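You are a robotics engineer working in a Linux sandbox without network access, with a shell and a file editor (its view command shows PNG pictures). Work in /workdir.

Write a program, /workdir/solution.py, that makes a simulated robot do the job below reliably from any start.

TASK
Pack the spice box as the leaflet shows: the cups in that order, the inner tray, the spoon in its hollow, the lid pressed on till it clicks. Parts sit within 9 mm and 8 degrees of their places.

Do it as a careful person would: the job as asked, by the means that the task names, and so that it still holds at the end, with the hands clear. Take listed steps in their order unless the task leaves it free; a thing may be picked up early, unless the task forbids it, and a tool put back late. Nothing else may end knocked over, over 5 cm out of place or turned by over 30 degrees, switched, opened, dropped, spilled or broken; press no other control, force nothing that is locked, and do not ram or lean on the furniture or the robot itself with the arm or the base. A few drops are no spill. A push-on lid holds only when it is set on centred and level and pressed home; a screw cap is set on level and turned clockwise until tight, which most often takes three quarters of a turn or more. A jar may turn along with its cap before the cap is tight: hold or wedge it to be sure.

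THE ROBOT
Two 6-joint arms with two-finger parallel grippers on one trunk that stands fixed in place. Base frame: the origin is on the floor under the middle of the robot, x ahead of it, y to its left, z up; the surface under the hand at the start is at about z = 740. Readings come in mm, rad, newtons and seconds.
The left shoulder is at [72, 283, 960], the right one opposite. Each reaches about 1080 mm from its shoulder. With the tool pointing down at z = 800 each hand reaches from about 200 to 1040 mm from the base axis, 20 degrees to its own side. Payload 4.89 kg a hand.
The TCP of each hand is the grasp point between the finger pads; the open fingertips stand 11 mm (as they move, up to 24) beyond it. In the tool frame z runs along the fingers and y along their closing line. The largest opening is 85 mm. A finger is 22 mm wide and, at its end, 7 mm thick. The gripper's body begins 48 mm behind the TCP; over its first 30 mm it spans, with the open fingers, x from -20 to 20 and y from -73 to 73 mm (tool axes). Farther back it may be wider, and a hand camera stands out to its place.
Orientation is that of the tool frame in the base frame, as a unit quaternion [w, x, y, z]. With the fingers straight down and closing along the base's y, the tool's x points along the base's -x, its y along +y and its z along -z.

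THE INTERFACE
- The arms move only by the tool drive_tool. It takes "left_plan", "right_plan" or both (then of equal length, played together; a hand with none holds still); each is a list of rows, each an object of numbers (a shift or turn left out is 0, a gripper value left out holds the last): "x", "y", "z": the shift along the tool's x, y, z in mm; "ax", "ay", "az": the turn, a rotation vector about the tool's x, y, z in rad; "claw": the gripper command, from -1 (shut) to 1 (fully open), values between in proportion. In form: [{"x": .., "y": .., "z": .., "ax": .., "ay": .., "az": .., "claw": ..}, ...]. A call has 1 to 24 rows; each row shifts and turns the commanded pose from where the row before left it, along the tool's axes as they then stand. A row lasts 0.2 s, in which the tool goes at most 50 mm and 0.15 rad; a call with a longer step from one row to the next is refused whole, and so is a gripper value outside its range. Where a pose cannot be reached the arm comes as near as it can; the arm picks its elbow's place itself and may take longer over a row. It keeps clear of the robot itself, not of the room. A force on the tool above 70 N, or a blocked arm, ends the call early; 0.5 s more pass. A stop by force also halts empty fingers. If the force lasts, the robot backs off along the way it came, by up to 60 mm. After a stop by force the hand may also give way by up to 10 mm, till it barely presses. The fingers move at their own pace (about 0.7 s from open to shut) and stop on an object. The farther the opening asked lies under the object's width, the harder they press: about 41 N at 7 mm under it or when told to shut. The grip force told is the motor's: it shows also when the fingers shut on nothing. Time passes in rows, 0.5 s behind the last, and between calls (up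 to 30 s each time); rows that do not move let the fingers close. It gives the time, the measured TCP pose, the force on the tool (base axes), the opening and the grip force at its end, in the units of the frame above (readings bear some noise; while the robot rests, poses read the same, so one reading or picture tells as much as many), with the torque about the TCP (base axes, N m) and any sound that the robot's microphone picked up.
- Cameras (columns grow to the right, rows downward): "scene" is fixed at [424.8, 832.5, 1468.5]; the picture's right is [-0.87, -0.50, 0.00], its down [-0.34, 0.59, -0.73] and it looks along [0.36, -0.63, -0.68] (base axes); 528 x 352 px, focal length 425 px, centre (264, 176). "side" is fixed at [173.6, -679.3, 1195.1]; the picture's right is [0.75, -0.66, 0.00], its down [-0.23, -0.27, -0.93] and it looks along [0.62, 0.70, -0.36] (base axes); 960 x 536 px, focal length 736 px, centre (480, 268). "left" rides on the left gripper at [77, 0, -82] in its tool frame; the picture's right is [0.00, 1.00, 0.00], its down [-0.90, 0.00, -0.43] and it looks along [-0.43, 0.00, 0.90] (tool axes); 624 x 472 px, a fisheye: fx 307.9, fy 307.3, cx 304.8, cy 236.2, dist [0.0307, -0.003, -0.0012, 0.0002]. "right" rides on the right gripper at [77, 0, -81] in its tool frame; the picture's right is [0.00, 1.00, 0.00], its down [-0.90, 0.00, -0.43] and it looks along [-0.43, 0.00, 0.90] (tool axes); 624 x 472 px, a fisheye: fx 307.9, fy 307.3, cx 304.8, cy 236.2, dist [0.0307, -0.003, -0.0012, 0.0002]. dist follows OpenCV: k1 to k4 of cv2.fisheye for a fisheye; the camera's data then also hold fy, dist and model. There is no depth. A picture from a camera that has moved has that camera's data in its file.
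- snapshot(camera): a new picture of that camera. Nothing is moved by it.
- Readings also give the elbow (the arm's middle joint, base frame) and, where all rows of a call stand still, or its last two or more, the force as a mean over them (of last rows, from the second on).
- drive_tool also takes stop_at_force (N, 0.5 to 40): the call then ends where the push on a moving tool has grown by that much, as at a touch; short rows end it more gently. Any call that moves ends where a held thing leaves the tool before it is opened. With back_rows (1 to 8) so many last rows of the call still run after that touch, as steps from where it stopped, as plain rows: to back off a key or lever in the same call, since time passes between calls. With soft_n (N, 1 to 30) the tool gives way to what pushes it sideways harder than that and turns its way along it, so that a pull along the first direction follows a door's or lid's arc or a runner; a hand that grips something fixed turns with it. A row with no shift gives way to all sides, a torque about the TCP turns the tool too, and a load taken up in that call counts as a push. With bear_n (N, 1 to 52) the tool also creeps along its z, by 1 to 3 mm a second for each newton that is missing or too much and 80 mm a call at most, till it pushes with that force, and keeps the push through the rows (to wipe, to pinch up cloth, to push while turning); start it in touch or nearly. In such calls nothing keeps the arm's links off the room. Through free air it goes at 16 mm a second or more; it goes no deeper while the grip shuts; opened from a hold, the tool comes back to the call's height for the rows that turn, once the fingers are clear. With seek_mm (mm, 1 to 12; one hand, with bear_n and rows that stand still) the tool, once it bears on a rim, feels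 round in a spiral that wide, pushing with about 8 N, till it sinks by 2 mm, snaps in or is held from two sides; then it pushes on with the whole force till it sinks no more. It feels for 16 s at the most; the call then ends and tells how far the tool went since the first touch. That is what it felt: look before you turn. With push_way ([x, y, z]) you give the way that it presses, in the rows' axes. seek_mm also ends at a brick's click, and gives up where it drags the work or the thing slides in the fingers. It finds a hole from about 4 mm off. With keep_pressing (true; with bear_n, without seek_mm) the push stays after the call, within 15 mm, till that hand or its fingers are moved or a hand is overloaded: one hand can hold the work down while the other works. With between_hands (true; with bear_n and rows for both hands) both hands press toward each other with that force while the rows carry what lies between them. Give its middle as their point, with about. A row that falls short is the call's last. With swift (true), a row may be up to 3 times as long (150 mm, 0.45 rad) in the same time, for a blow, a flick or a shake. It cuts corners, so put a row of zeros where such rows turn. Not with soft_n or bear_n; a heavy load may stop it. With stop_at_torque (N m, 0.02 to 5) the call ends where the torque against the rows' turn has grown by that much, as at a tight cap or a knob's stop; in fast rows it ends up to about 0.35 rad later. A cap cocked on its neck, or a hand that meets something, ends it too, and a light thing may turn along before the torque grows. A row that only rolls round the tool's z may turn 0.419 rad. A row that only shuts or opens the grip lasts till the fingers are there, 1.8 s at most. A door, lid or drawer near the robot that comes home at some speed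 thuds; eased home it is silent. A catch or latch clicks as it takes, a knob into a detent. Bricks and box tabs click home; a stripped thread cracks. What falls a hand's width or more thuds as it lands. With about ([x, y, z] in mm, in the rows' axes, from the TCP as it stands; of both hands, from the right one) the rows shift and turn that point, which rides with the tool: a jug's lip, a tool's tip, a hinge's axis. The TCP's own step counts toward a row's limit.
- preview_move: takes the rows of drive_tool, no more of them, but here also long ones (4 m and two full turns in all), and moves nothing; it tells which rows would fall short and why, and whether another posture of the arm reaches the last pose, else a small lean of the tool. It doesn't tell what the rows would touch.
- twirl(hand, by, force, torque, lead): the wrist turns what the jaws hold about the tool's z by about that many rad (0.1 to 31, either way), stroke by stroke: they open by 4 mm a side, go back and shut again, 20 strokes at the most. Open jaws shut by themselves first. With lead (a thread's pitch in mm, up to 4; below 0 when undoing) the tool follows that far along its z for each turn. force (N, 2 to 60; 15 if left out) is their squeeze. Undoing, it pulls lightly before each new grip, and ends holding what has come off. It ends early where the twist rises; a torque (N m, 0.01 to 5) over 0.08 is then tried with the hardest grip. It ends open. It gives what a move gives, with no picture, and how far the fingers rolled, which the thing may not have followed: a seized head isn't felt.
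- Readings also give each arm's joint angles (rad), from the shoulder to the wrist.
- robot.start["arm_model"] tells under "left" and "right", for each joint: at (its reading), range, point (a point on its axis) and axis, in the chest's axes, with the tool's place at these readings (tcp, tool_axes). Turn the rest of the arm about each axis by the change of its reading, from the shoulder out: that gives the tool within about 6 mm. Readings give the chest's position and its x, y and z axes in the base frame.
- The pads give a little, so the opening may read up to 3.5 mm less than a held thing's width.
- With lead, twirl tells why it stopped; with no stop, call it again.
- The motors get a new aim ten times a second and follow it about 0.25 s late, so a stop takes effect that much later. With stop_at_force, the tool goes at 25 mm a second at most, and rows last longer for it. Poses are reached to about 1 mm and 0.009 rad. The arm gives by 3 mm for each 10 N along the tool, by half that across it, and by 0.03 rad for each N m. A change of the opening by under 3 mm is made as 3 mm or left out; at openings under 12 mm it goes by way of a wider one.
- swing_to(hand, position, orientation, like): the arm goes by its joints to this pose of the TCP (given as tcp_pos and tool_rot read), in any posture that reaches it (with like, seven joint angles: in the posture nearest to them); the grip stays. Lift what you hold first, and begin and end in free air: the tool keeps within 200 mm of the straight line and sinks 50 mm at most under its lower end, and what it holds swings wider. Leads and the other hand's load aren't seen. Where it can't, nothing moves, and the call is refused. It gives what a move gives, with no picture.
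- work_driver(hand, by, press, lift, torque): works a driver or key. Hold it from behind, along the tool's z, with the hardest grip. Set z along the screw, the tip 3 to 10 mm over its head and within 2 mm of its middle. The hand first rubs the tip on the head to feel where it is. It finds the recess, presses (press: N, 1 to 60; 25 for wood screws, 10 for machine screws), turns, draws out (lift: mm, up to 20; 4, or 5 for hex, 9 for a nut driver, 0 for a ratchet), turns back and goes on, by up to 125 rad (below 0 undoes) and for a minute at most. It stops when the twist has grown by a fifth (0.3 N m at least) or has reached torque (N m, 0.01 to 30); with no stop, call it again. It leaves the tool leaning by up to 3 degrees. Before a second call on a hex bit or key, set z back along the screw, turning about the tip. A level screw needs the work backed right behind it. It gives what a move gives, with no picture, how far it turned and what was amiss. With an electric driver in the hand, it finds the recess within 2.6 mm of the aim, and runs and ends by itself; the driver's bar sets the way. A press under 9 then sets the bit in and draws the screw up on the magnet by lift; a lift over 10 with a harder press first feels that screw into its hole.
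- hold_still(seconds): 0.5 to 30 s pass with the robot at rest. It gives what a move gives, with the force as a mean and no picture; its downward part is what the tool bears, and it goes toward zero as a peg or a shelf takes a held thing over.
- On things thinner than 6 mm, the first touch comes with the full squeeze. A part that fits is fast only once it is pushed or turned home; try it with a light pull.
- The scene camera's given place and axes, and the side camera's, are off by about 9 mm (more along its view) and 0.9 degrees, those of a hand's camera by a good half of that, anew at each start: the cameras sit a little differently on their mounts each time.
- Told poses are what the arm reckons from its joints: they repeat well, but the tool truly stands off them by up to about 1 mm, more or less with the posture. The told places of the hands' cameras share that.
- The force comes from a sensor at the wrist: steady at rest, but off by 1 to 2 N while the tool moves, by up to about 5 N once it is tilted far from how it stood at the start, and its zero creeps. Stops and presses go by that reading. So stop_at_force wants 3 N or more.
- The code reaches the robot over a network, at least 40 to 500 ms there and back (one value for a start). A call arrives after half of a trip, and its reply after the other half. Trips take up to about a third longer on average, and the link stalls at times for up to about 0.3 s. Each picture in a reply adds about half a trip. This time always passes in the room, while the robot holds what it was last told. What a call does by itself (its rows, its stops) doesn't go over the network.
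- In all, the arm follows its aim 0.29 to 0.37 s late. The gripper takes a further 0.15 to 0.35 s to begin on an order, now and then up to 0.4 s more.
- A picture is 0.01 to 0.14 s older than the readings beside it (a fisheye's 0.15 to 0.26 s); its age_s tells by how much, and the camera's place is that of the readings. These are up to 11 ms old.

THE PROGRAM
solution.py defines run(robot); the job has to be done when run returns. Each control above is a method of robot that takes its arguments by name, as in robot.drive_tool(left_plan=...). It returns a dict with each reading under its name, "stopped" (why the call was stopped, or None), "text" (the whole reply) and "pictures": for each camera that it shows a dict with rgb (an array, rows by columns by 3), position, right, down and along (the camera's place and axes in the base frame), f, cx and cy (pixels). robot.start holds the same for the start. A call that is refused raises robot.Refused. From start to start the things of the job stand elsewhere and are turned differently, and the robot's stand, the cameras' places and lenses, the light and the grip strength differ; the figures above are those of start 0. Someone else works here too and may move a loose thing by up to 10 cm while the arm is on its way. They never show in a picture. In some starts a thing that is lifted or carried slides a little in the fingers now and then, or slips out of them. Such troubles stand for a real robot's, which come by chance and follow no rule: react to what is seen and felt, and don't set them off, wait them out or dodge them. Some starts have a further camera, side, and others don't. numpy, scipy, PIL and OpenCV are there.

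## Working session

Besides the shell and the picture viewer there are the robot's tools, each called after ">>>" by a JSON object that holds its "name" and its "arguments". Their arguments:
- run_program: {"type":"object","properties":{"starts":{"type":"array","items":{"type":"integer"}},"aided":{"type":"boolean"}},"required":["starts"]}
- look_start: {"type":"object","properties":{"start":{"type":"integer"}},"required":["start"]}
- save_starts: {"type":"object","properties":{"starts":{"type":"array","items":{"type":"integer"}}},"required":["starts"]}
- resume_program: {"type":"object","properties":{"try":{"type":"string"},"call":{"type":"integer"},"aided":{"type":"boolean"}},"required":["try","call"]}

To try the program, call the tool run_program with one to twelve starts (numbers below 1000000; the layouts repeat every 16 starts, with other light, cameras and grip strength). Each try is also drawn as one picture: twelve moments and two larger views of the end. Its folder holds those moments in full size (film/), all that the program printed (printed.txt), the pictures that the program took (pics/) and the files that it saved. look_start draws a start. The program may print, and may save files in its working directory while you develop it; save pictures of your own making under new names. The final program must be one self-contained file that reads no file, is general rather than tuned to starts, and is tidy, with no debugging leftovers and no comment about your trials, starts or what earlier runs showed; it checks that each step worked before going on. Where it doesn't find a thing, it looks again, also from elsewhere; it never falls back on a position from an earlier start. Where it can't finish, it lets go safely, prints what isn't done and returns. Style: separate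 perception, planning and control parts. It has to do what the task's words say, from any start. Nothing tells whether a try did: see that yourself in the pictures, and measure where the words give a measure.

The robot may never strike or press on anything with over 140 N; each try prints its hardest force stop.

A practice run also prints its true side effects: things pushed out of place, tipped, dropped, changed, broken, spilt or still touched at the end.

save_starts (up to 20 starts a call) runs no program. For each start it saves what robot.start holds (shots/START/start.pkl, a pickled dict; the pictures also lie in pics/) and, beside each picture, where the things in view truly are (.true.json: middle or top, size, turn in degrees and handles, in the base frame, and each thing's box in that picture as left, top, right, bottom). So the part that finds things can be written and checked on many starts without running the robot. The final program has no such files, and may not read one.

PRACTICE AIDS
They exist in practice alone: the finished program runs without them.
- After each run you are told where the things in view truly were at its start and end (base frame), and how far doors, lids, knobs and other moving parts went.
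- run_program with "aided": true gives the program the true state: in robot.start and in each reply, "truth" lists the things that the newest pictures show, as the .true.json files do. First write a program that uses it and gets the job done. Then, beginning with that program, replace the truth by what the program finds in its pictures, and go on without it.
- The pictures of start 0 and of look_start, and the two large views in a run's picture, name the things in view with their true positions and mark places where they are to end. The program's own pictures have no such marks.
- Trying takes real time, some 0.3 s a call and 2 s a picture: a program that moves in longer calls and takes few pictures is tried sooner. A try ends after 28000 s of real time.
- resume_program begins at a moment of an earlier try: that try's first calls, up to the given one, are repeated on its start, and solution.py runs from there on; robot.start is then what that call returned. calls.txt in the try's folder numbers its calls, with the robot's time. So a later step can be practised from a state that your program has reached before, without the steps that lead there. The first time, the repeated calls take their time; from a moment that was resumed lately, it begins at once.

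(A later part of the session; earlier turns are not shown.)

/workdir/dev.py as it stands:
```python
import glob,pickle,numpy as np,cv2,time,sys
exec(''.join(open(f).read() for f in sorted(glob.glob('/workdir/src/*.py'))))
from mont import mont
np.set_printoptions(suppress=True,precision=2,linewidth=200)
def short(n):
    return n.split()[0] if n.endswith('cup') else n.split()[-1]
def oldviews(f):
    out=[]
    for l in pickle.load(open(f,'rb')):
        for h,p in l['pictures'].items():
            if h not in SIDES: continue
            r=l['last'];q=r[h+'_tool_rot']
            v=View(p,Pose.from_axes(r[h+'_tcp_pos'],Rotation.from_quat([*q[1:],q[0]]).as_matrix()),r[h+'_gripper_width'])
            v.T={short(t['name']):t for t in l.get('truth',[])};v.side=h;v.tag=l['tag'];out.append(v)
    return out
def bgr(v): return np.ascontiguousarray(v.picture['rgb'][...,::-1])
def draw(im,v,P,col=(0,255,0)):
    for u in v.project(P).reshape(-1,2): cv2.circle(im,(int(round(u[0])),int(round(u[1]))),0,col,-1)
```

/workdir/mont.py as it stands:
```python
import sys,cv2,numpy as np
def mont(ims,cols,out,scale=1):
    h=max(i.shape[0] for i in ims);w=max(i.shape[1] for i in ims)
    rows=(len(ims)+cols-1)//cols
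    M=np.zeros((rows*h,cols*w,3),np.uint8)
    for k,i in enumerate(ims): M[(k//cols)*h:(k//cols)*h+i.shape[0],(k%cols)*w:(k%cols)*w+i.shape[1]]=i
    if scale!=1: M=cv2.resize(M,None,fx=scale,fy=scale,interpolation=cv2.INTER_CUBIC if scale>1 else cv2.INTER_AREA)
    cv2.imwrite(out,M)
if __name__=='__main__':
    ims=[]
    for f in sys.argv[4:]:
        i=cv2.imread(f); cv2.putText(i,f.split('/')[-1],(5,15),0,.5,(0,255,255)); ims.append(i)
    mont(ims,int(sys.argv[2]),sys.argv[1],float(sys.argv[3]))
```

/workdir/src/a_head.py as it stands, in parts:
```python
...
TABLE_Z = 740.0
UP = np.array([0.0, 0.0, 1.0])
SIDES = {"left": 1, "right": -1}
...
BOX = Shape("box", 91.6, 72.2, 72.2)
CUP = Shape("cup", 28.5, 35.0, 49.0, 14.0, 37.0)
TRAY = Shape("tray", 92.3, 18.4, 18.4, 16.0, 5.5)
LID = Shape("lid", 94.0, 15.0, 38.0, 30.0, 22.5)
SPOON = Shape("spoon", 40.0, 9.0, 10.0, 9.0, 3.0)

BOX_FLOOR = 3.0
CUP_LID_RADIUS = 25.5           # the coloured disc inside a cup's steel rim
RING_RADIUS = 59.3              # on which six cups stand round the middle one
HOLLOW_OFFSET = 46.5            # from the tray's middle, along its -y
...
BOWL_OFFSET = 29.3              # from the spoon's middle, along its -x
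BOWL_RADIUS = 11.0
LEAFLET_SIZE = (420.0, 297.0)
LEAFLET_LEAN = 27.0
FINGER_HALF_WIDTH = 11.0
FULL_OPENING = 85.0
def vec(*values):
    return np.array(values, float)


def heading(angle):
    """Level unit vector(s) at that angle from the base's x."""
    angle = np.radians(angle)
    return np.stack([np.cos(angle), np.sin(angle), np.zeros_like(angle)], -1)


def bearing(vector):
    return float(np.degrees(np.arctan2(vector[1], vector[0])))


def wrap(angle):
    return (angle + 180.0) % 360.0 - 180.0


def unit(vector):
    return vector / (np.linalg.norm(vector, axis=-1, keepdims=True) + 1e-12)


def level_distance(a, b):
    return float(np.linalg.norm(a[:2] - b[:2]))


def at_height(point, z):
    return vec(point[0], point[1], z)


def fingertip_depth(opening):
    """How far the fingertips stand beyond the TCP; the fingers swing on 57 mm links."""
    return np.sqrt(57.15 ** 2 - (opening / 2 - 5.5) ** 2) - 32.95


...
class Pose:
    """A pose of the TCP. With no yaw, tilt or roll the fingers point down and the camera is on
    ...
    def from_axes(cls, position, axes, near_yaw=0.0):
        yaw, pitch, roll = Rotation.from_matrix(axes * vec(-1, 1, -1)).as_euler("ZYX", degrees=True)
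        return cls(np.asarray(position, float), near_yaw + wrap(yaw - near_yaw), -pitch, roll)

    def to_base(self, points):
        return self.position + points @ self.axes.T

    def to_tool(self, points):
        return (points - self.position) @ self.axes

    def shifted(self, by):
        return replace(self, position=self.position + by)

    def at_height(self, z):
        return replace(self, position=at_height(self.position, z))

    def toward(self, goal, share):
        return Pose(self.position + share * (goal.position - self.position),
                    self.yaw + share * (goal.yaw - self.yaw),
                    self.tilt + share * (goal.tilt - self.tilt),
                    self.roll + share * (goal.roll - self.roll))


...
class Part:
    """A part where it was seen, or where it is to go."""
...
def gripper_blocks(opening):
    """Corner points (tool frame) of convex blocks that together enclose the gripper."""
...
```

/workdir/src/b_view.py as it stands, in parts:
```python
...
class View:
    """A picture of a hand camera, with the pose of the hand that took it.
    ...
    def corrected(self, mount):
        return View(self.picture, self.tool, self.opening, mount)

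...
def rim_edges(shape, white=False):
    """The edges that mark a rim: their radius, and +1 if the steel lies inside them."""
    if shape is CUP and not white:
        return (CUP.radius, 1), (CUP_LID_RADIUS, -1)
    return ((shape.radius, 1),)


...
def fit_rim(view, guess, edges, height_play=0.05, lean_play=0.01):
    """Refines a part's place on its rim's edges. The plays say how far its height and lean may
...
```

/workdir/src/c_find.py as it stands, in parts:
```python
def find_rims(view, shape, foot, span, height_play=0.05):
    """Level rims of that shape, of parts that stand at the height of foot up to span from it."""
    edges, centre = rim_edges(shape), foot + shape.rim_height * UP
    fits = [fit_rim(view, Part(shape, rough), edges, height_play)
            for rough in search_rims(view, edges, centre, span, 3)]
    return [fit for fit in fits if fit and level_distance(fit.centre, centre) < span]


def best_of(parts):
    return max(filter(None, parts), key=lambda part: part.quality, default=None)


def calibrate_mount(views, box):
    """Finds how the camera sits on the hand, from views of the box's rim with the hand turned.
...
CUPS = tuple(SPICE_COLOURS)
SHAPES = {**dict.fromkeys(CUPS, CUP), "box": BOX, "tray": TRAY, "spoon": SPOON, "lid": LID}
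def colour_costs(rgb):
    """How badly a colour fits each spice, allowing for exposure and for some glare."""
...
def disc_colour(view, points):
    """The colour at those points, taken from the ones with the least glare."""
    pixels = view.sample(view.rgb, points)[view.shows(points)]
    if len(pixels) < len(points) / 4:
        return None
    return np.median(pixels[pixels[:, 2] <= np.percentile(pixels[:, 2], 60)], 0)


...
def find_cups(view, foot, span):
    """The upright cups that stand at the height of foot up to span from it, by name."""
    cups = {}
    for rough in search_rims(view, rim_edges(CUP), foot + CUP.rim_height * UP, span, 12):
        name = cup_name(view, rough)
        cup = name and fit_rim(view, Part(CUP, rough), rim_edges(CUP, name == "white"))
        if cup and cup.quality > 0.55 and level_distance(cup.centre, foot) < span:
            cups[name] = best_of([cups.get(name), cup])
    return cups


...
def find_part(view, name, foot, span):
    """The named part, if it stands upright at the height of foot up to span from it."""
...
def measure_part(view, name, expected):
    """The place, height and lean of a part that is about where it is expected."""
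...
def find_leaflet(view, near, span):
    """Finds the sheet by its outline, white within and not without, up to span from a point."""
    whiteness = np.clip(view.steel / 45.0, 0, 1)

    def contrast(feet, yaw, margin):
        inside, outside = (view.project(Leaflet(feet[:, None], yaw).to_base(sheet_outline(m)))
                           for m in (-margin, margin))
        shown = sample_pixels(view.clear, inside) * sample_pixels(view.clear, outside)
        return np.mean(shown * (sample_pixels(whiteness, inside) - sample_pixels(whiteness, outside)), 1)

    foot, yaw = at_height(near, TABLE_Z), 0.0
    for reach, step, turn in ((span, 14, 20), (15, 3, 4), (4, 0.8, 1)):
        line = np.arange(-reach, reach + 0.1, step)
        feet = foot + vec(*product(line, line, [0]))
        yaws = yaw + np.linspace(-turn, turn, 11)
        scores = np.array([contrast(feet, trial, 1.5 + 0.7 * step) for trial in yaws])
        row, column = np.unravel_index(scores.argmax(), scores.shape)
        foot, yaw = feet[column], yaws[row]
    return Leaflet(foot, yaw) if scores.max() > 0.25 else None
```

View /workdir/v/a.png

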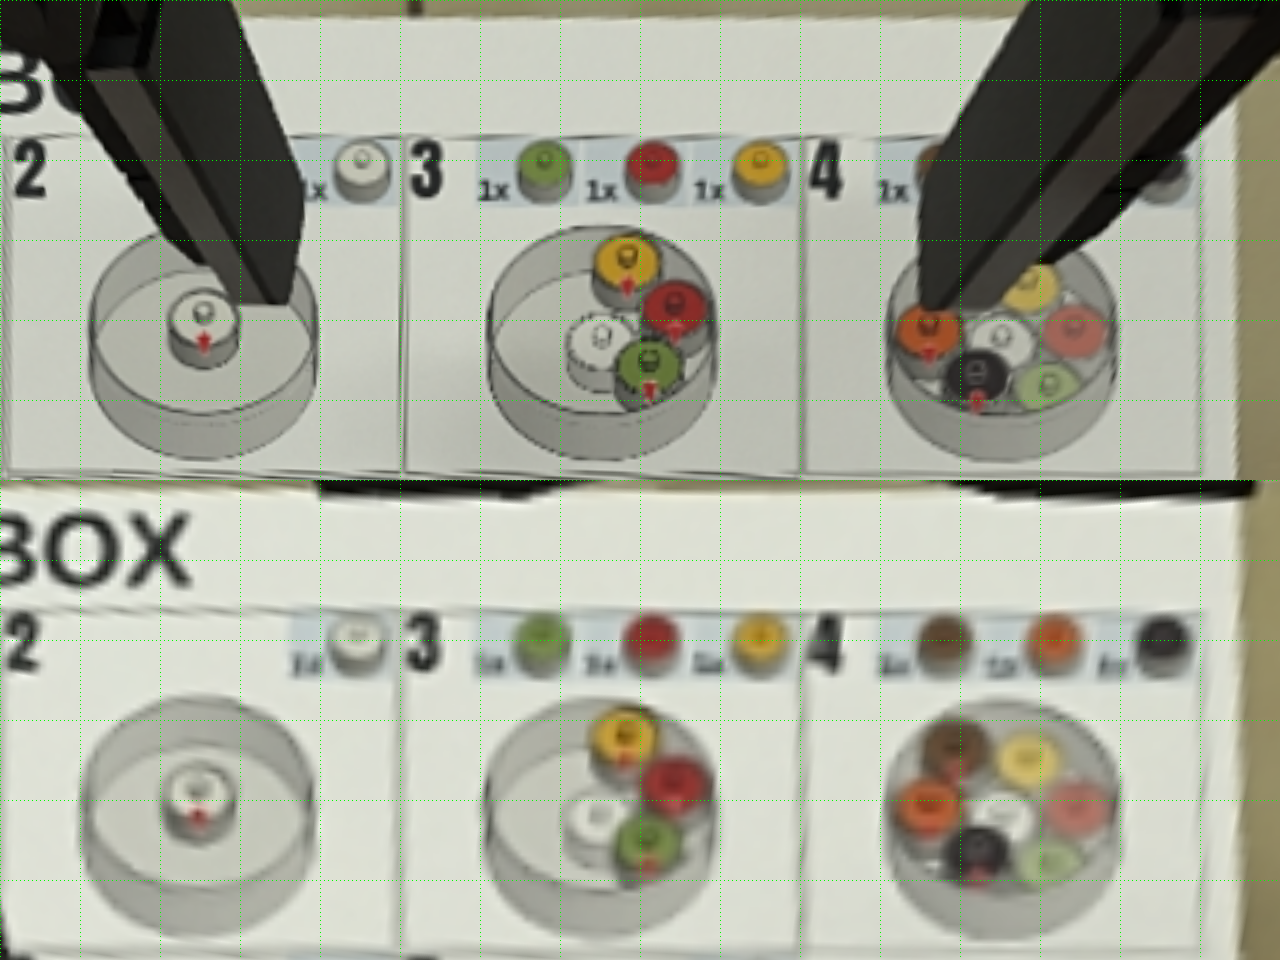

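```bash
cd /workdir; cat > ed.py <<'E'
def sub(f,*pairs):
    f='/workdir/src/'+f; s=open(f).read()
    for a,b in zip(pairs[::2],pairs[1::2]):
        assert s.count(a)==1,(s.count(a),a)
        s=s.replace(a,b)
    open(f,'w').write(s)
E
python3 - <<'E'
from ed import sub
sub('a_head.py','LEAFLET_SIZE = (420.0, 297.0)\nLEAFLET_LEAN = 27.0','LEAFLET_SIZE = (420.0, 301.0)\nLEAFLET_LEAN = 29.6\nLEAFLET_FOOT = 4.0              # height of the sheet\'s lower edge')
sub('c_find.py','at_height(near, TABLE_Z), 0.0','at_height(near, TABLE_Z + LEAFLET_FOOT), 0.0',
'''        cup = name and fit_rim(view, Part(CUP, rough), rim_edges(CUP, name == "white"))
        if cup and cup.quality > 0.55 and level_distance(cup.centre, foot) < span:
            cups[name] = best_of([cups.get(name), cup])
''','''        cup = name and fit_rim(view, Part(CUP, rough), rim_edges(CUP, name == "white"), 5.0)
        if not cup or cup.quality < 0.55:
            continue
        sight = cup.centre - view.origin
        scale = (rough[2] - view.origin[2]) / sight[2]
        cup = replace(cup, centre=view.origin + scale * sight)
        if abs(scale - 1) < 0.07 and level_distance(cup.centre, foot) < span:
            cups[name] = best_of([cups.get(name), cup])
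''')
E
cat >> src/c_find.py <<'E'
# Where the sheet draws the cups of steps 2 to 4: in each step's list of parts, and in its
# drawing of the box. A drawn place is None for the middle, else its angle on the ring; the
# tray's and the spoon's x lie along angle 0.
LISTED_CUPS = [(u, 259.5) for u in (-10, 36, 63, 90, 136, 163.5, 190.5)]
DRAWN_CUPS = {None: (-49.5, 220), -30: (62, 209), 30: (68.5, 224), 90: (56.5, 235.5),
              150: (138.5, 234), 210: (132, 218.5), 270: (144, 207)}
CUP_STEPS = (slice(0, 1), slice(1, 4), slice(4, 7))


def printed_cups(view, leaflet, spots):
    """Which cup is printed at each of seven spots of the sheet."""
    dots = vec(*product((-4, -3, -2, 2, 3, 4), (-1.5, 0, 1.5, 3)))
    colours = [disc_colour(view, leaflet.to_base(spot + dots)) for spot in spots]
    if any(colour is None for colour in colours):
        return None
    costs = np.array([colour_costs(colour) for colour in colours])
    rows, columns = linear_sum_assignment(costs)
    return [CUPS[column] for column in columns] if costs[rows, columns].max() < 25 else None


def read_leaflet(view, leaflet):
    """The cups in the order of packing, each with its drawn place; None if not legible."""
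    listed = printed_cups(view, leaflet, LISTED_CUPS)
    drawn = printed_cups(view, leaflet, DRAWN_CUPS.values())
    if not listed or not drawn or any(set(listed[s]) != set(drawn[s]) for s in CUP_STEPS):
        return None
    places = dict(zip(drawn, DRAWN_CUPS))
    return {name: places[name] for name in listed}


E
cat > src/d_plan.py <<'E'
# ======================================================================================
# Planning
# ======================================================================================

TRAVEL_Z = TABLE_Z + 160        # of the TCP: whatever it holds passes over the box
TRAY_SEAT = 55.5                # heights of the parts' feet over the box's foot, when packed
TRAY_FLOOR = 2.0
LID_SEAT = 61.0


class Reach:
    """What one arm can reach, from the lengths and joint ranges of its model."""

    def __init__(self, model, chest):
        points, axes = vec(*model["point"]) + chest, vec(*model["axis"])

        def in_plane(first, second):
            link = points[second] - points[first]
            return np.linalg.norm(link - (link @ axes[1]) * axes[1])

        self.base = points[0]
        self.aside = (points[6] - points[0]) @ axes[1]
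        self.length = in_plane(1, 3) + in_plane(3, 4)
        self.wrist = in_plane(4, 6)
        self.hand = abs((model["tcp"] + chest - points[5]) @ axes[6])
        self.roll_range = np.degrees(model["range"][6][1])

    def posture(self, pose):
        """The arm's bearing, its spare length and its wrist's roll at that pose."""
        x_axis, _, z_axis = pose.axes.T
        wrist = pose.position - self.hand * z_axis - self.base
        way = bearing(wrist) - np.degrees(np.arcsin(self.aside / max(np.hypot(*wrist[:2]), 200)))
        link = unit(np.cross(z_axis, heading(way + 90)))
        roll = np.degrees(np.arctan2(np.cross(link, x_axis) @ z_axis, -link @ x_axis))
        roll = pose.yaw - way + wrap(roll - pose.yaw + way)
        return way, self.length - np.linalg.norm(wrist - self.wrist * link), roll

    def strain(self, pose):
        """Zero well within the arm's range, rising toward its ends, infinite beyond them."""
        _, spare, roll = self.posture(pose)
        spare_roll = self.roll_range - abs(roll)
        if spare < 5 or spare_roll < 5:
            return np.inf
        return 0.1 * max(0, 20 - spare) ** 2 + 0.3 * max(0, 15 - spare_roll) + 0.01 * abs(roll)

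    def reaches(self, pose):
        _, spare, roll = self.posture(pose)
        return spare > 2 and abs(roll) < self.roll_range - 1

    def drawn_in(self, pose, spare=15):
        """The pose, shifted toward the shoulder as far as it takes to be reached with ease."""
        inward = 5 * unit(at_height(self.base - pose.position, 0))
        for _ in range(120):
            if self.posture(pose)[1] >= spare:
                break
            pose = pose.shifted(inward)
        return pose

    def route(self, start, goal):
        """Poses that lead to the goal; where the straight way is out of reach, it bends inward."""
        line = [start.toward(goal, share) for share in np.linspace(0, 1, 17)[1:-1]]
        if all(self.reaches(pose) for pose in line):
            return [goal]
        return [self.drawn_in(pose, 10) for pose in line] + [goal]


class Layout:
    """What is known of the things on the table, and where the parts belong."""

    def __init__(self):
        self.parts = {}
        self.packed = []
        self.leaflet = None
        self.places = {}
        self.ring_yaw = -90.0   # the box is round: pack it as the leaflet looks from the robot

    @property
    def box(self):
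        return self.parts["box"]

    def note_box(self, box):
        """Takes a new sighting of the box; what is packed goes with it."""
        shift = at_height(box.centre - self.box.centre, 0)
        if np.linalg.norm(shift) > 2:
            for name in self.packed:
                self.parts[name] = replace(self.parts[name], centre=self.parts[name].centre + shift)
        self.parts["box"] = box

    def place_of(self, name):
        """Where the leaflet puts the part."""
        shape, yaw = SHAPES[name], self.ring_yaw
        if shape is CUP:
            foot = self.box.foot + BOX_FLOOR * UP
            if self.places[name] is not None:
                foot = foot + RING_RADIUS * heading(yaw + self.places[name])
        elif shape is SPOON:
            yaw = self.parts["tray"].yaw
            foot = self.parts["tray"].foot + TRAY_FLOOR * UP + HOLLOW_OFFSET * heading(yaw - 90)
        else:
            foot = self.box.foot + (TRAY_SEAT if shape is TRAY else LID_SEAT) * UP
        return Part(shape, foot + shape.rim_height * UP, yaw)

    def goal_of(self, name):
        """The part's place; for a cup, eased away from the wall and from its neighbours."""
        place = self.place_of(name)
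        others = [self.parts[other].centre[:2] for other in self.packed if other != name]
        if place.shape is not CUP or not others:
            return place

        def crowding(xy):
            gaps = np.r_[np.linalg.norm(others - xy, axis=1) - 2 * CUP.radius,
                         BOX_INNER_RADIUS - CUP.radius - level_distance(xy, self.box.centre)]
            return np.r_[4 * np.maximum(0, 2.0 - gaps), xy - place.centre[:2]]

        return replace(place, centre=at_height(least_squares(crowding, place.centre[:2]).x, place.centre[2]))

    def clearance(self, points, ignored=()):
        """The least distance of those points from the things, roughly."""
        gaps = [np.inf]
        for name, part in self.parts.items():
            if name in ignored:
                continue
            shape, out = part.shape, np.linalg.norm(points[:, :2] - part.centre[:2], axis=1)
            above = points[:, 2] - part.foot[2]
            beside = abs(out - shape.radius + 1) - 1 if shape is BOX else out - shape.radius
            if shape is TRAY:
                beside = abs(out - shape.radius + 4) - 4
            gaps.append(np.maximum(beside, above - shape.rim_height).min())
            if shape.grip_width:
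                gaps.append(np.maximum(out - shape.grip_width / 2, above - shape.top_height).min())
        if self.leaflet:
            right, up, out = self.leaflet.axes @ (points - self.leaflet.foot).T
            gaps.append(np.max([abs(right) - LEAFLET_SIZE[0] / 2, up - LEAFLET_SIZE[1], out], 0).min() - 10)
        return min(gaps)


@lru_cache
def hand_points(opening):
    """Points (tool frame) along the edges of the gripper, the camera and the wrist."""
    blocks = gripper_blocks(opening) + [vec(*product((60, 105), (-22, 22), (-75, -125))),
                                        vec(*product((-64, 40), (-40, 40), (-88, -280)))]
    shares = np.linspace(0, 1, 9)[:, None, None, None]
    points = [(block + shares * (block[:, None] - block)).reshape(-1, 3) for block in blocks]
    return np.unique(np.concatenate(points).round(), axis=0)


def approach_opening(shape, cramped):
    return shape.grip_width + (8 if cramped else 22)


def grip_pose(part, yaw, tilt):
    """The pose in which the fingers hold the part's knob or handle, as low as they may go."""
    shape = part.shape
    spot = part.foot + shape.grip_height * UP
    if shape is SPOON:
        spot = spot + HANDLE_OFFSET * heading(part.yaw)
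    toward_corner = 7.0 * np.clip(tilt / 25, -1, 1)
    spot = spot + (FINGER_HALF_WIDTH - abs(toward_corner)) * abs(np.sin(np.radians(tilt))) * UP
    pose = Pose(spot, yaw, tilt)
    return pose.shifted(-pose.axes @ vec(toward_corner, 0, fingertip_depth(shape.grip_width)))


@dataclass(frozen=True)
class Transfer:
    """How a part is taken and set down: by which hand, and how that is turned."""
    cost: float
    side: str
    tilt: float
    pick_yaw: float
    place_yaw: float


def plan_transfer(layout, reaches, name, goal):
    """The best way to bring a part to a goal in one grip, or None. Far parts are reached by
    leaning the hand about its closing line, which keeps the pads upright."""
    part = layout.parts[name]
    shape = part.shape
    turns_with_part = shape in (TRAY, SPOON)
    grip_yaws = np.arange(-360, 361, 180 if shape is SPOON else 10)

    def costs(reach, where, tilt, opening):
        found = {}
        for grip_yaw in grip_yaws:
            pose = grip_pose(where, grip_yaw + turns_with_part * where.yaw, tilt)
            strain = reach.strain(pose)
            if strain < np.inf:
                strain = max(strain, reach.strain(pose.at_height(TRAVEL_Z)))
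            if strain < np.inf:
                points = pose.to_base(hand_points(opening))
                gap = layout.clearance(points, [name])
                if gap > 1.5 and points[hand_points(opening)[:, 2] < -40, 2].min() > TABLE_Z + 15:
                    found[grip_yaw] = strain + 2 * max(0, 7 - gap) + 0.1 * max(0, 25 - gap), pose.yaw
        return found

    def view_cost(grip_yaw, place_yaw):
        """The camera should be over the box's middle, the tray's hollow, the spoon's bowl."""
        if turns_with_part:
            return 0.04 * abs(wrap(grip_yaw - (90 if shape is TRAY else 0)))
        return -0.03 * heading(place_yaw) @ np.clip(goal.centre - layout.box.centre, -60, 60)

    best = None
    for tilt in sorted(range(-50, 26, 5), key=abs):
        tilt_cost = 0.6 * abs(tilt) + 0.02 * max(0, tilt) ** 2
        for side, reach in reaches.items():
            if best and tilt_cost > best.cost + 3:
                continue
            picks = costs(reach, part, tilt, approach_opening(shape, is_in_box(layout, part)))
            places = picks and costs(reach, goal, tilt, approach_opening(shape, True))
            for first, second in product(picks, places):
                if turns_with_part and wrap(first - second):
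                    continue
                (pick_cost, pick_yaw), (place_cost, place_yaw) = picks[first], places[second]
                cost = (tilt_cost + pick_cost + place_cost + view_cost(first, place_yaw)
                        + 0.015 * abs(place_yaw - pick_yaw))
                if not best or cost < best.cost:
                    best = Transfer(cost, side, tilt, pick_yaw, place_yaw)
    return best


def is_in_box(layout, part):
    return level_distance(part.centre, layout.box.centre) < BOX.radius


def rest_pose(side):
    return Pose(vec(480, 540 * SIDES[side], TABLE_Z + 300))


def survey_poses(side):
    """Poses from which a hand's camera sees its half of the table."""
    sign = SIDES[side]
    return [Pose(vec(x, sign * y, TABLE_Z + 310), sign * yaw, tilt) for x, y, yaw, tilt in
            ((690, 430, 0, 0), (690, 120, 0, 0), (860, 130, -10, 10), (900, 450, 0, 10))]


def calibration_poses(reach, box):
    way = bearing(box.centre - reach.base)
    return [reach.drawn_in(Pose(box.centre + height * UP + ahead * heading(way + turn)
                                + aside * heading(way + turn + 90), way + turn, tilt))
            for turn, tilt, height, ahead, aside in
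            ((-150, -25, 100, -20, 0), (-80, 0, 150, 10, 70), (0, 0, 75, 25, 0),
             (120, 0, 80, 20, 0), (50, 15, 150, 50, -70))]


def reading_poses(reach, leaflet):
    """Poses that show the sheet's upper row of steps, with the fingers clear of it."""
    return [reach.drawn_in(Pose(leaflet.to_base((aside, 250)) + out * leaflet.axes[2], leaflet.yaw, 50))
            for aside, out in ((60, 200), (0, 260))]


E
cat > src/e_ctrl.py <<'E'
# ======================================================================================
# Control
# ======================================================================================

class Mishap(Exception):
    """A step didn't go as planned; the part has to be looked for again."""


class Arm:
    """Moves one hand and takes its pictures. aim is the pose that it was last told."""

    def __init__(self, robot, side):
        self.robot, self.side, self.reply = robot, side, robot.start
        self.reach = Reach(robot.start["arm_model"][side], vec(*robot.start["chest position"]))
        self.mount = np.zeros(6)
        self.aim = Pose(np.zeros(3))
        self.aim = self.pose

    def reading(self, name):
        return self.reply[f"{self.side}_{name}"]

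    @property
    def pose(self):
        axes = Rotation.from_quat(np.roll(self.reading("tool_rot"), -1)).as_matrix()
        return Pose.from_axes(self.reading("tcp_pos"), axes, self.aim.yaw)

    @property
    def opening(self):
        return self.reading("gripper_width")

    def look(self):
        picture = self.robot.snapshot(camera=self.side)["pictures"][self.side]
        return View(picture, self.pose, self.opening, self.mount)

    def drive(self, rows, **options):
        self.reply = self.robot.drive_tool(**{f"{self.side}_plan": rows}, **options)
        return self.reply["stopped"]

    def grip(self, opening):
        self.drive([{"claw": claw_for(opening)}, {}, {}])

    def move(self, goals, step=45.0, opening=None, **options):
        """Goes through the poses in straight lines. Returns why it was stopped, or None."""
        poses = [self.aim]
        for goal in goals:
            start = poses[-1]
            turn = np.linalg.norm([goal.yaw - start.yaw, goal.tilt - start.tilt, goal.roll - start.roll])
            count = int(max(np.linalg.norm(goal.position - start.position) / step, turn / 7.5)) + 1
            poses += [start.toward(goal, (index + 1) / count) for index in range(count)]
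        poses += poses[-1:] * 2
        for first in range(0, len(poses) - 1, 24):
            stretch = poses[first:first + 25]
            rows = [row_between(*pair) for pair in zip(stretch, stretch[1:])]
            if opening is not None:
                rows[0]["claw"] = claw_for(opening)
            stopped = self.drive(rows, **options)
            self.aim = min(stretch, key=self.distance_from) if stopped else stretch[-1]
            if stopped or self.distance_from(self.aim) > 4:
                self.aim = self.pose
            if stopped:
                return stopped
        return None

    def distance_from(self, pose):
        here = self.pose
        return np.linalg.norm(here.position - pose.position) + 100 * np.linalg.norm(here.axes - pose.axes)

    def move_freely(self, goals, **options):
        stopped = self.move(goals, **options)
        if stopped:
            raise Mishap(stopped)

    def rise(self, **options):
        if self.aim.position[2] < TRAVEL_Z - 20:
            self.move_freely([self.reach.drawn_in(self.aim.at_height(TRAVEL_Z), 2)], **options)

    def travel(self, goal, **options):
        self.rise()
        self.move_freely(self.reach.route(self.aim, goal), **options)

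    def align(self, goal):
        """Works against the joints' friction till the hand stands over the goal."""
        for _ in range(3):
            error = at_height(goal.position - self.pose.position, 0)
            if np.linalg.norm(error) < 0.5:
                break
            self.move_freely([self.aim.shifted(error)])

    def lower_to_touch(self, z, force=5.0):
        """Goes straight down till it touches, to z at most. Returns the height it got to."""
        self.move([self.aim.at_height(z)], step=3.0, stop_at_force=force)
        return self.pose.position[2]


def claw_for(opening):
    return float(np.clip(2 * opening / FULL_OPENING - 1, -1, 1))


def row_between(start, end):
    turn = Rotation.from_matrix(start.axes.T @ end.axes).as_rotvec()
    values = np.round([*start.to_tool(end.position), *turn], 6)
    return dict(zip(("x", "y", "z", "ax", "ay", "az"), map(float, values)))


E
cat > src/f_job.py <<'E'
def pose_to_set(tool, held, goal):
    """The hand's pose that brings the held part, as it lies in the fingers, level to the goal."""
    turn = Rotation.from_rotvec(np.cross(held.normal, UP) * (held.lean > 2.5 or held.shape is not CUP))
    if held.shape in (TRAY, SPOON):
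        turn = Rotation.from_euler("z", wrap(goal.yaw - held.yaw), degrees=True) * turn
    return Pose.from_axes(goal.centre + turn.apply(tool.position - held.centre),
                          turn.as_matrix() @ tool.axes, tool.yaw)


def carried(part, start, end):
    """The held part, after the hand went from one pose to the other."""
    return replace(part, centre=end.to_base(start.to_tool(part.centre)),
                   normal=tuple(end.axes @ start.axes.T @ part.normal), yaw=part.yaw + end.yaw - start.yaw)


class Packer:
    def __init__(self, robot):
        self.arms = {side: Arm(robot, side) for side in SIDES}
        self.reaches = {side: arm.reach for side, arm in self.arms.items()}
        self.layout = Layout()

    def arm(self, side):
        """That arm, with the other one out of its way."""
        for other in self.arms.values():
            if other.side != side and other.distance_from(rest_pose(other.side)) > 20:
                other.travel(rest_pose(other.side))
        return self.arms[side]

    def look_from(self, side, pose):
        arm = self.arm(side)
        arm.travel(pose, opening=FULL_OPENING)
        return arm.look()

    def survey(self):
        layout = self.layout
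        views = {side: [self.look_from(side, pose) for pose in survey_poses(side)] for side in SIDES}
        below = lambda view: at_height(view.origin + vec(120, 0, 0), TABLE_Z)
        box = best_of(box for side in SIDES for view in views[side] for box in find_rims(view, BOX, below(view), 330, 3.0))
        box = replace(box, centre=at_height(box.centre, TABLE_Z + BOX.rim_height))
        for side in ("right", "left"):
            self.arms[side].mount, box = calibrate_mount([self.look_from(side, pose) for pose in calibration_poses(self.reaches[side], box)], box)
            print(side, self.arms[side].mount, box.centre)
        layout.parts["box"] = box
        for side in SIDES:
            for view in views[side]:
                view = view.corrected(self.arms[side].mount)
                found = find_cups(view, below(view), 330)
                found.update({name: find_part(view, name, below(view), 330) for name in ("tray", "lid", "spoon")})
                for name, part in found.items():
                    if part:
                        layout.parts[name] = best_of([layout.parts.get(name), part])
        view = self.look_from("left", Pose(at_height(box.centre + vec(120, 0, 0), TABLE_Z + 290), 0, 50))
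        layout.leaflet = find_leaflet(view, box.centre + vec(350, 0, 0), 300)
        print(read_leaflet(view, layout.leaflet))
        view = self.look_from("left", reading_poses(self.reaches["left"], layout.leaflet)[0])
        layout.leaflet = find_leaflet(view, layout.leaflet.foot, 30)
        layout.places = read_leaflet(view, layout.leaflet)
        print(layout.places)
        for name, part in layout.parts.items():
            print(name, part.centre, part.yaw, part.quality)

    def pack(self, name):
        layout, shape = self.layout, SHAPES[name]
        plan = plan_transfer(layout, self.reaches, name, layout.goal_of(name))
        print("=====", name, plan)
        arm = self.arm(plan.side)
        part = layout.parts[name]
        yaw0 = part.yaw
        grip = lambda: grip_pose(part, plan.pick_yaw + wrap(part.yaw - yaw0), plan.tilt)
        view = self.look_from(plan.side, grip().at_height(TRAVEL_Z))
        part = find_part(view, name, part.foot, 130)
        print("hover", part.centre, part.yaw, part.quality)
        arm.move_freely([grip().shifted((shape.top_height - shape.grip_height + 8) * UP)], opening=shape.grip_width + 40)
        seen = find_part(arm.look(), name, part.foot, 20)
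        if not seen:
            arm.rise(opening=85)
            arm.move([arm.reach.drawn_in(arm.aim.at_height(1000))])
            layout.parts[name] = find_part(arm.look(), name, part.foot, 150)
            return self.pack(name)
        part = seen
        print("near", part.centre, part.yaw, part.quality)
        arm.move([grip()], step=5, opening=shape.grip_width + 22, stop_at_force=6)
        arm.grip(0)
        start = arm.pose
        arm.rise(step=30)
        held = carried(part, start, arm.pose)
        def show(tag):
            view = arm.look()
            exp = carried(part, start, arm.pose)
            held = measure_part(view, name, exp)
            box = find_part(view, "box", layout.box.foot, 120)
            print(tag, held and (arm.pose.to_tool(held.centre) - arm.pose.to_tool(exp.centre), held.lean, held.yaw - exp.yaw, held.quality), box and (box.centre, box.quality))
            if box and shape is CUP:
                layout.note_box(box)
            return held or exp
        show("lifted")
        arm.travel(grip_pose(layout.goal_of(name), plan.place_yaw, plan.tilt).at_height(TRAVEL_Z), step=35)
        held = show("over")
        lift = {CUP: 42, TRAY: 24, LID: 22, SPOON: 12}[shape]
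        arm.move_freely([pose_to_set(arm.pose, held, layout.goal_of(name)).shifted(lift * UP)], step=5, stop_at_force=6)
        held = show("above")
        target = pose_to_set(arm.pose, held, layout.goal_of(name))
        arm.align(target)
        z = arm.lower_to_touch(target.position[2] - 8)
        print("goal", layout.goal_of(name).centre, "touch", z - target.position[2], arm.pose.position - target.position)
        show("down")
        if shape is LID:
            arm.drive([{}] * 15, bear_n=50)
            print(arm.reply["text"])
            arm.aim = arm.pose
            show("pressed")
        arm.grip(shape.grip_width + 8)
        arm.move([arm.aim.shifted(20 * UP)], step=8)
        arm.rise()
        arm.grip(85)
        view = arm.look()
        goal = layout.goal_of(name)
        seen = measure_part(view, name, goal)
        print("placed", seen and (seen.centre - goal.centre, seen.lean, seen.yaw - goal.yaw, seen.quality))
        layout.parts[name] = seen or goal
        layout.packed.append(name)


def run(robot):
    np.set_printoptions(suppress=True, precision=3)
    packer = Packer(robot)
    packer.survey()
    for name in [*packer.layout.places, "tray", "spoon", "lid"]:
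        packer.pack(name)
E
python3 - <<'E'
from ed import sub
sub('a_head.py','BOX_FLOOR = 3.0\n','BOX_FLOOR = 3.0\nBOX_INNER_RADIUS = 90.0\n','BOWL_RADIUS = 11.0\n','BOWL_RADIUS = 11.0\nHANDLE_OFFSET = 10.0            # where the spoon is held, along its x\n')
E
cat > rec.py <<'E'


_run = run
def run(robot):
    import pickle, traceback
    np.set_printoptions(suppress=True, precision=2, legacy='1.25')
    log = []
    out = open('trace.txt', 'w')
    import builtins
    def say(*a):
        builtins.print(*a, file=out); out.flush()
    globals()['print'] = say
    look = Arm.look
    def spy(self):
        v = look(self)
        log.append(dict(side=self.side, picture={k: (x if k != 'rgb' else cv2.imencode('.png', x)[1]) for k, x in v.picture.items()}, tool=(v.tool.position, v.tool.yaw, v.tool.tilt, v.tool.roll), opening=v.opening, mount=self.mount, truth=R.truth, call=R.n))
        say('  #%d view %d' % (R.n, len(log) - 1))
        return v
    Arm.look = spy
    class R:
        start = robot.start; Refused = robot.Refused; n = 0; truth = None
        def __getattr__(s, name):
            def f(**k):
                r = getattr(robot, name)(**k); R.n += 1; R.truth = r.get('truth')
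                if name == 'drive_tool':
                    h = 'left' if 'left_plan' in k else 'right'
                    extra = {a: b for a, b in r.items() if not a.startswith(('left', 'right', 'chest')) and a not in ('text', 'time', 'truth', 'pictures') and b}
                    say('  #%d' % R.n, r['time'], h[0], len(k[h + '_plan']), {a: b for a, b in k.items() if 'plan' not in a} or '', r[h + '_tcp_pos'], 'F', r[h + '_force'], 'w', r[h + '_gripper_width'], r[h + '_gripper_force'], str(extra).replace('; the commanded pose now lies on the row\'s line, as far along as the tool got','') if extra else '')
                return r
            return f
    try:
        _run(R())
    except Exception:
        say(traceback.format_exc()); builtins.print(traceback.format_exc()[-600:])
    finally:
        pickle.dump(log, open('log.pkl', 'wb'))
E
cat > build.sh <<'E'
cd /workdir; cat src/*.py > solution.py; [ "$1" = final ] || cat rec.py >> solution.py; python3 -c "import solution"
E
cat >> dev.py <<'E'
def views(run):
    out=[]
    L=pickle.load(open(glob.glob(f'/workdir/runs/{run}/log.pkl')[0],'rb'))
    M={l['side']:l['mount'] for l in L}
    for l in L:
        p=dict(l['picture']);p['rgb']=cv2.imdecode(p['rgb'],1)
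        v=View(p,Pose(*l['tool']),l['opening'],M[l['side']]);v.side=l['side'];v.call=l['call']
        v.T={short(t['name']):t for t in l['truth'] or []};out.append(v)
    return out
E
cat > sv.py <<'E'
from dev import *
V=views(sys.argv[1]);ims=[]
for i in eval('['+sys.argv[4]+']'):
    im=bgr(V[i]);cv2.putText(im,str(i),(5,30),0,1,(0,255,255),2);ims.append(im)
mont(ims,int(sys.argv[2]),'v/a.png',float(sys.argv[3]))
E
bash build.sh
```

```text
(no output)
```

>>> {"name": "run_program", "arguments": {"starts": [0], "aided": true}}

```text
start 0: the program ran to its end; ended at 374 s after 197 calls; force stops 0; side effects: none; picture: runs/005_start0/film.png
truly, at the start (base frame, mm): round spice box middle [765.0, 116.0, 776.0], turned -79.0 degrees; white salt cup middle [801.0, -374.0, 764.0], turned -177.0 degrees; yellow turmeric cup middle [732.0, 534.0, 764.0], turned 99.0 degrees; red chilli powder cup middle [993.0, -150.0, 764.0], turned 7.0 degrees; green fennel seed cup middle [906.0, -379.0, 764.0], turned -158.0 degrees; black mustard seed cup middle [973.0, 397.0, 764.0], turned -67.0 degrees; orange sambar powder cup middle [835.0, 453.0, 764.0], turned -172.0 degrees; brown cumin cup middle [944.0, 69.0, 764.0], turned -2.0 degrees; inner tray middle [692.0, 351.0, 749.0], turned 179.0 degrees; spice spoon middle [966.0, 508.0, 745.0], turned -122.0 degrees; spice box lid middle [722.0, -153.0, 759.0], turned -18.0 degrees
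truly, at the end (base frame, mm): round spice box middle [765.0, 116.0, 776.0], turned -79.0 degrees; white salt cup middle [765.0, 116.0, 768.0], turned -177.0 degrees; yellow turmeric cup middle [824.0, 116.0, 768.0], turned 99.0 degrees; red chilli powder cup middle [794.0, 66.0, 768.0], turned -23.0 degrees; green fennel seed cup middle [735.0, 66.0, 768.0], turned -158.0 degrees; black mustard seed cup middle [706.0, 117.0, 768.0], turned -67.0 degrees; orange sambar powder cup middle [735.0, 168.0, 768.0], turned -172.0 degrees; brown cumin cup middle [795.0, 167.0, 768.0], turned 28.0 degrees; inner tray middle [690.0, 349.0, 749.0], turned 179.0 degrees; spice spoon middle [966.0, 508.0, 745.0], turned -122.0 degrees; spice box lid middle [722.0, -153.0, 759.0], turned -18.0 degrees
(R())
    ~~~~^^^^^
  File "solution.py", line 1087, in run
    packer.pack(name)
    ~~~~~~~~~~~^^^^^^
  File "solution.py", line 1043, in pack
    arm.rise(step=30)
    ~~~~~~~~^^^^^^^^^
  File "solution.py", line 929, in rise
    self.move_freely([self.reach.drawn_in(self.aim.at_height(TRAVEL_Z), 2)], **options)
    ~~~~~~~~~~~~~~~~^^^^^^^^^^^^^^^^^^^^^^^^^^^^^^^^^^^^^^^^^^^^^^^^^^^^^^^^^^^^^^^^^^^
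  File "solution.py", line 925, in move_freely
    raise Mishap(stopped)
<run_path>.Mishap: stopped in row 7 (left hand): the held thing left the tool; the commanded pose is now the measured one
```

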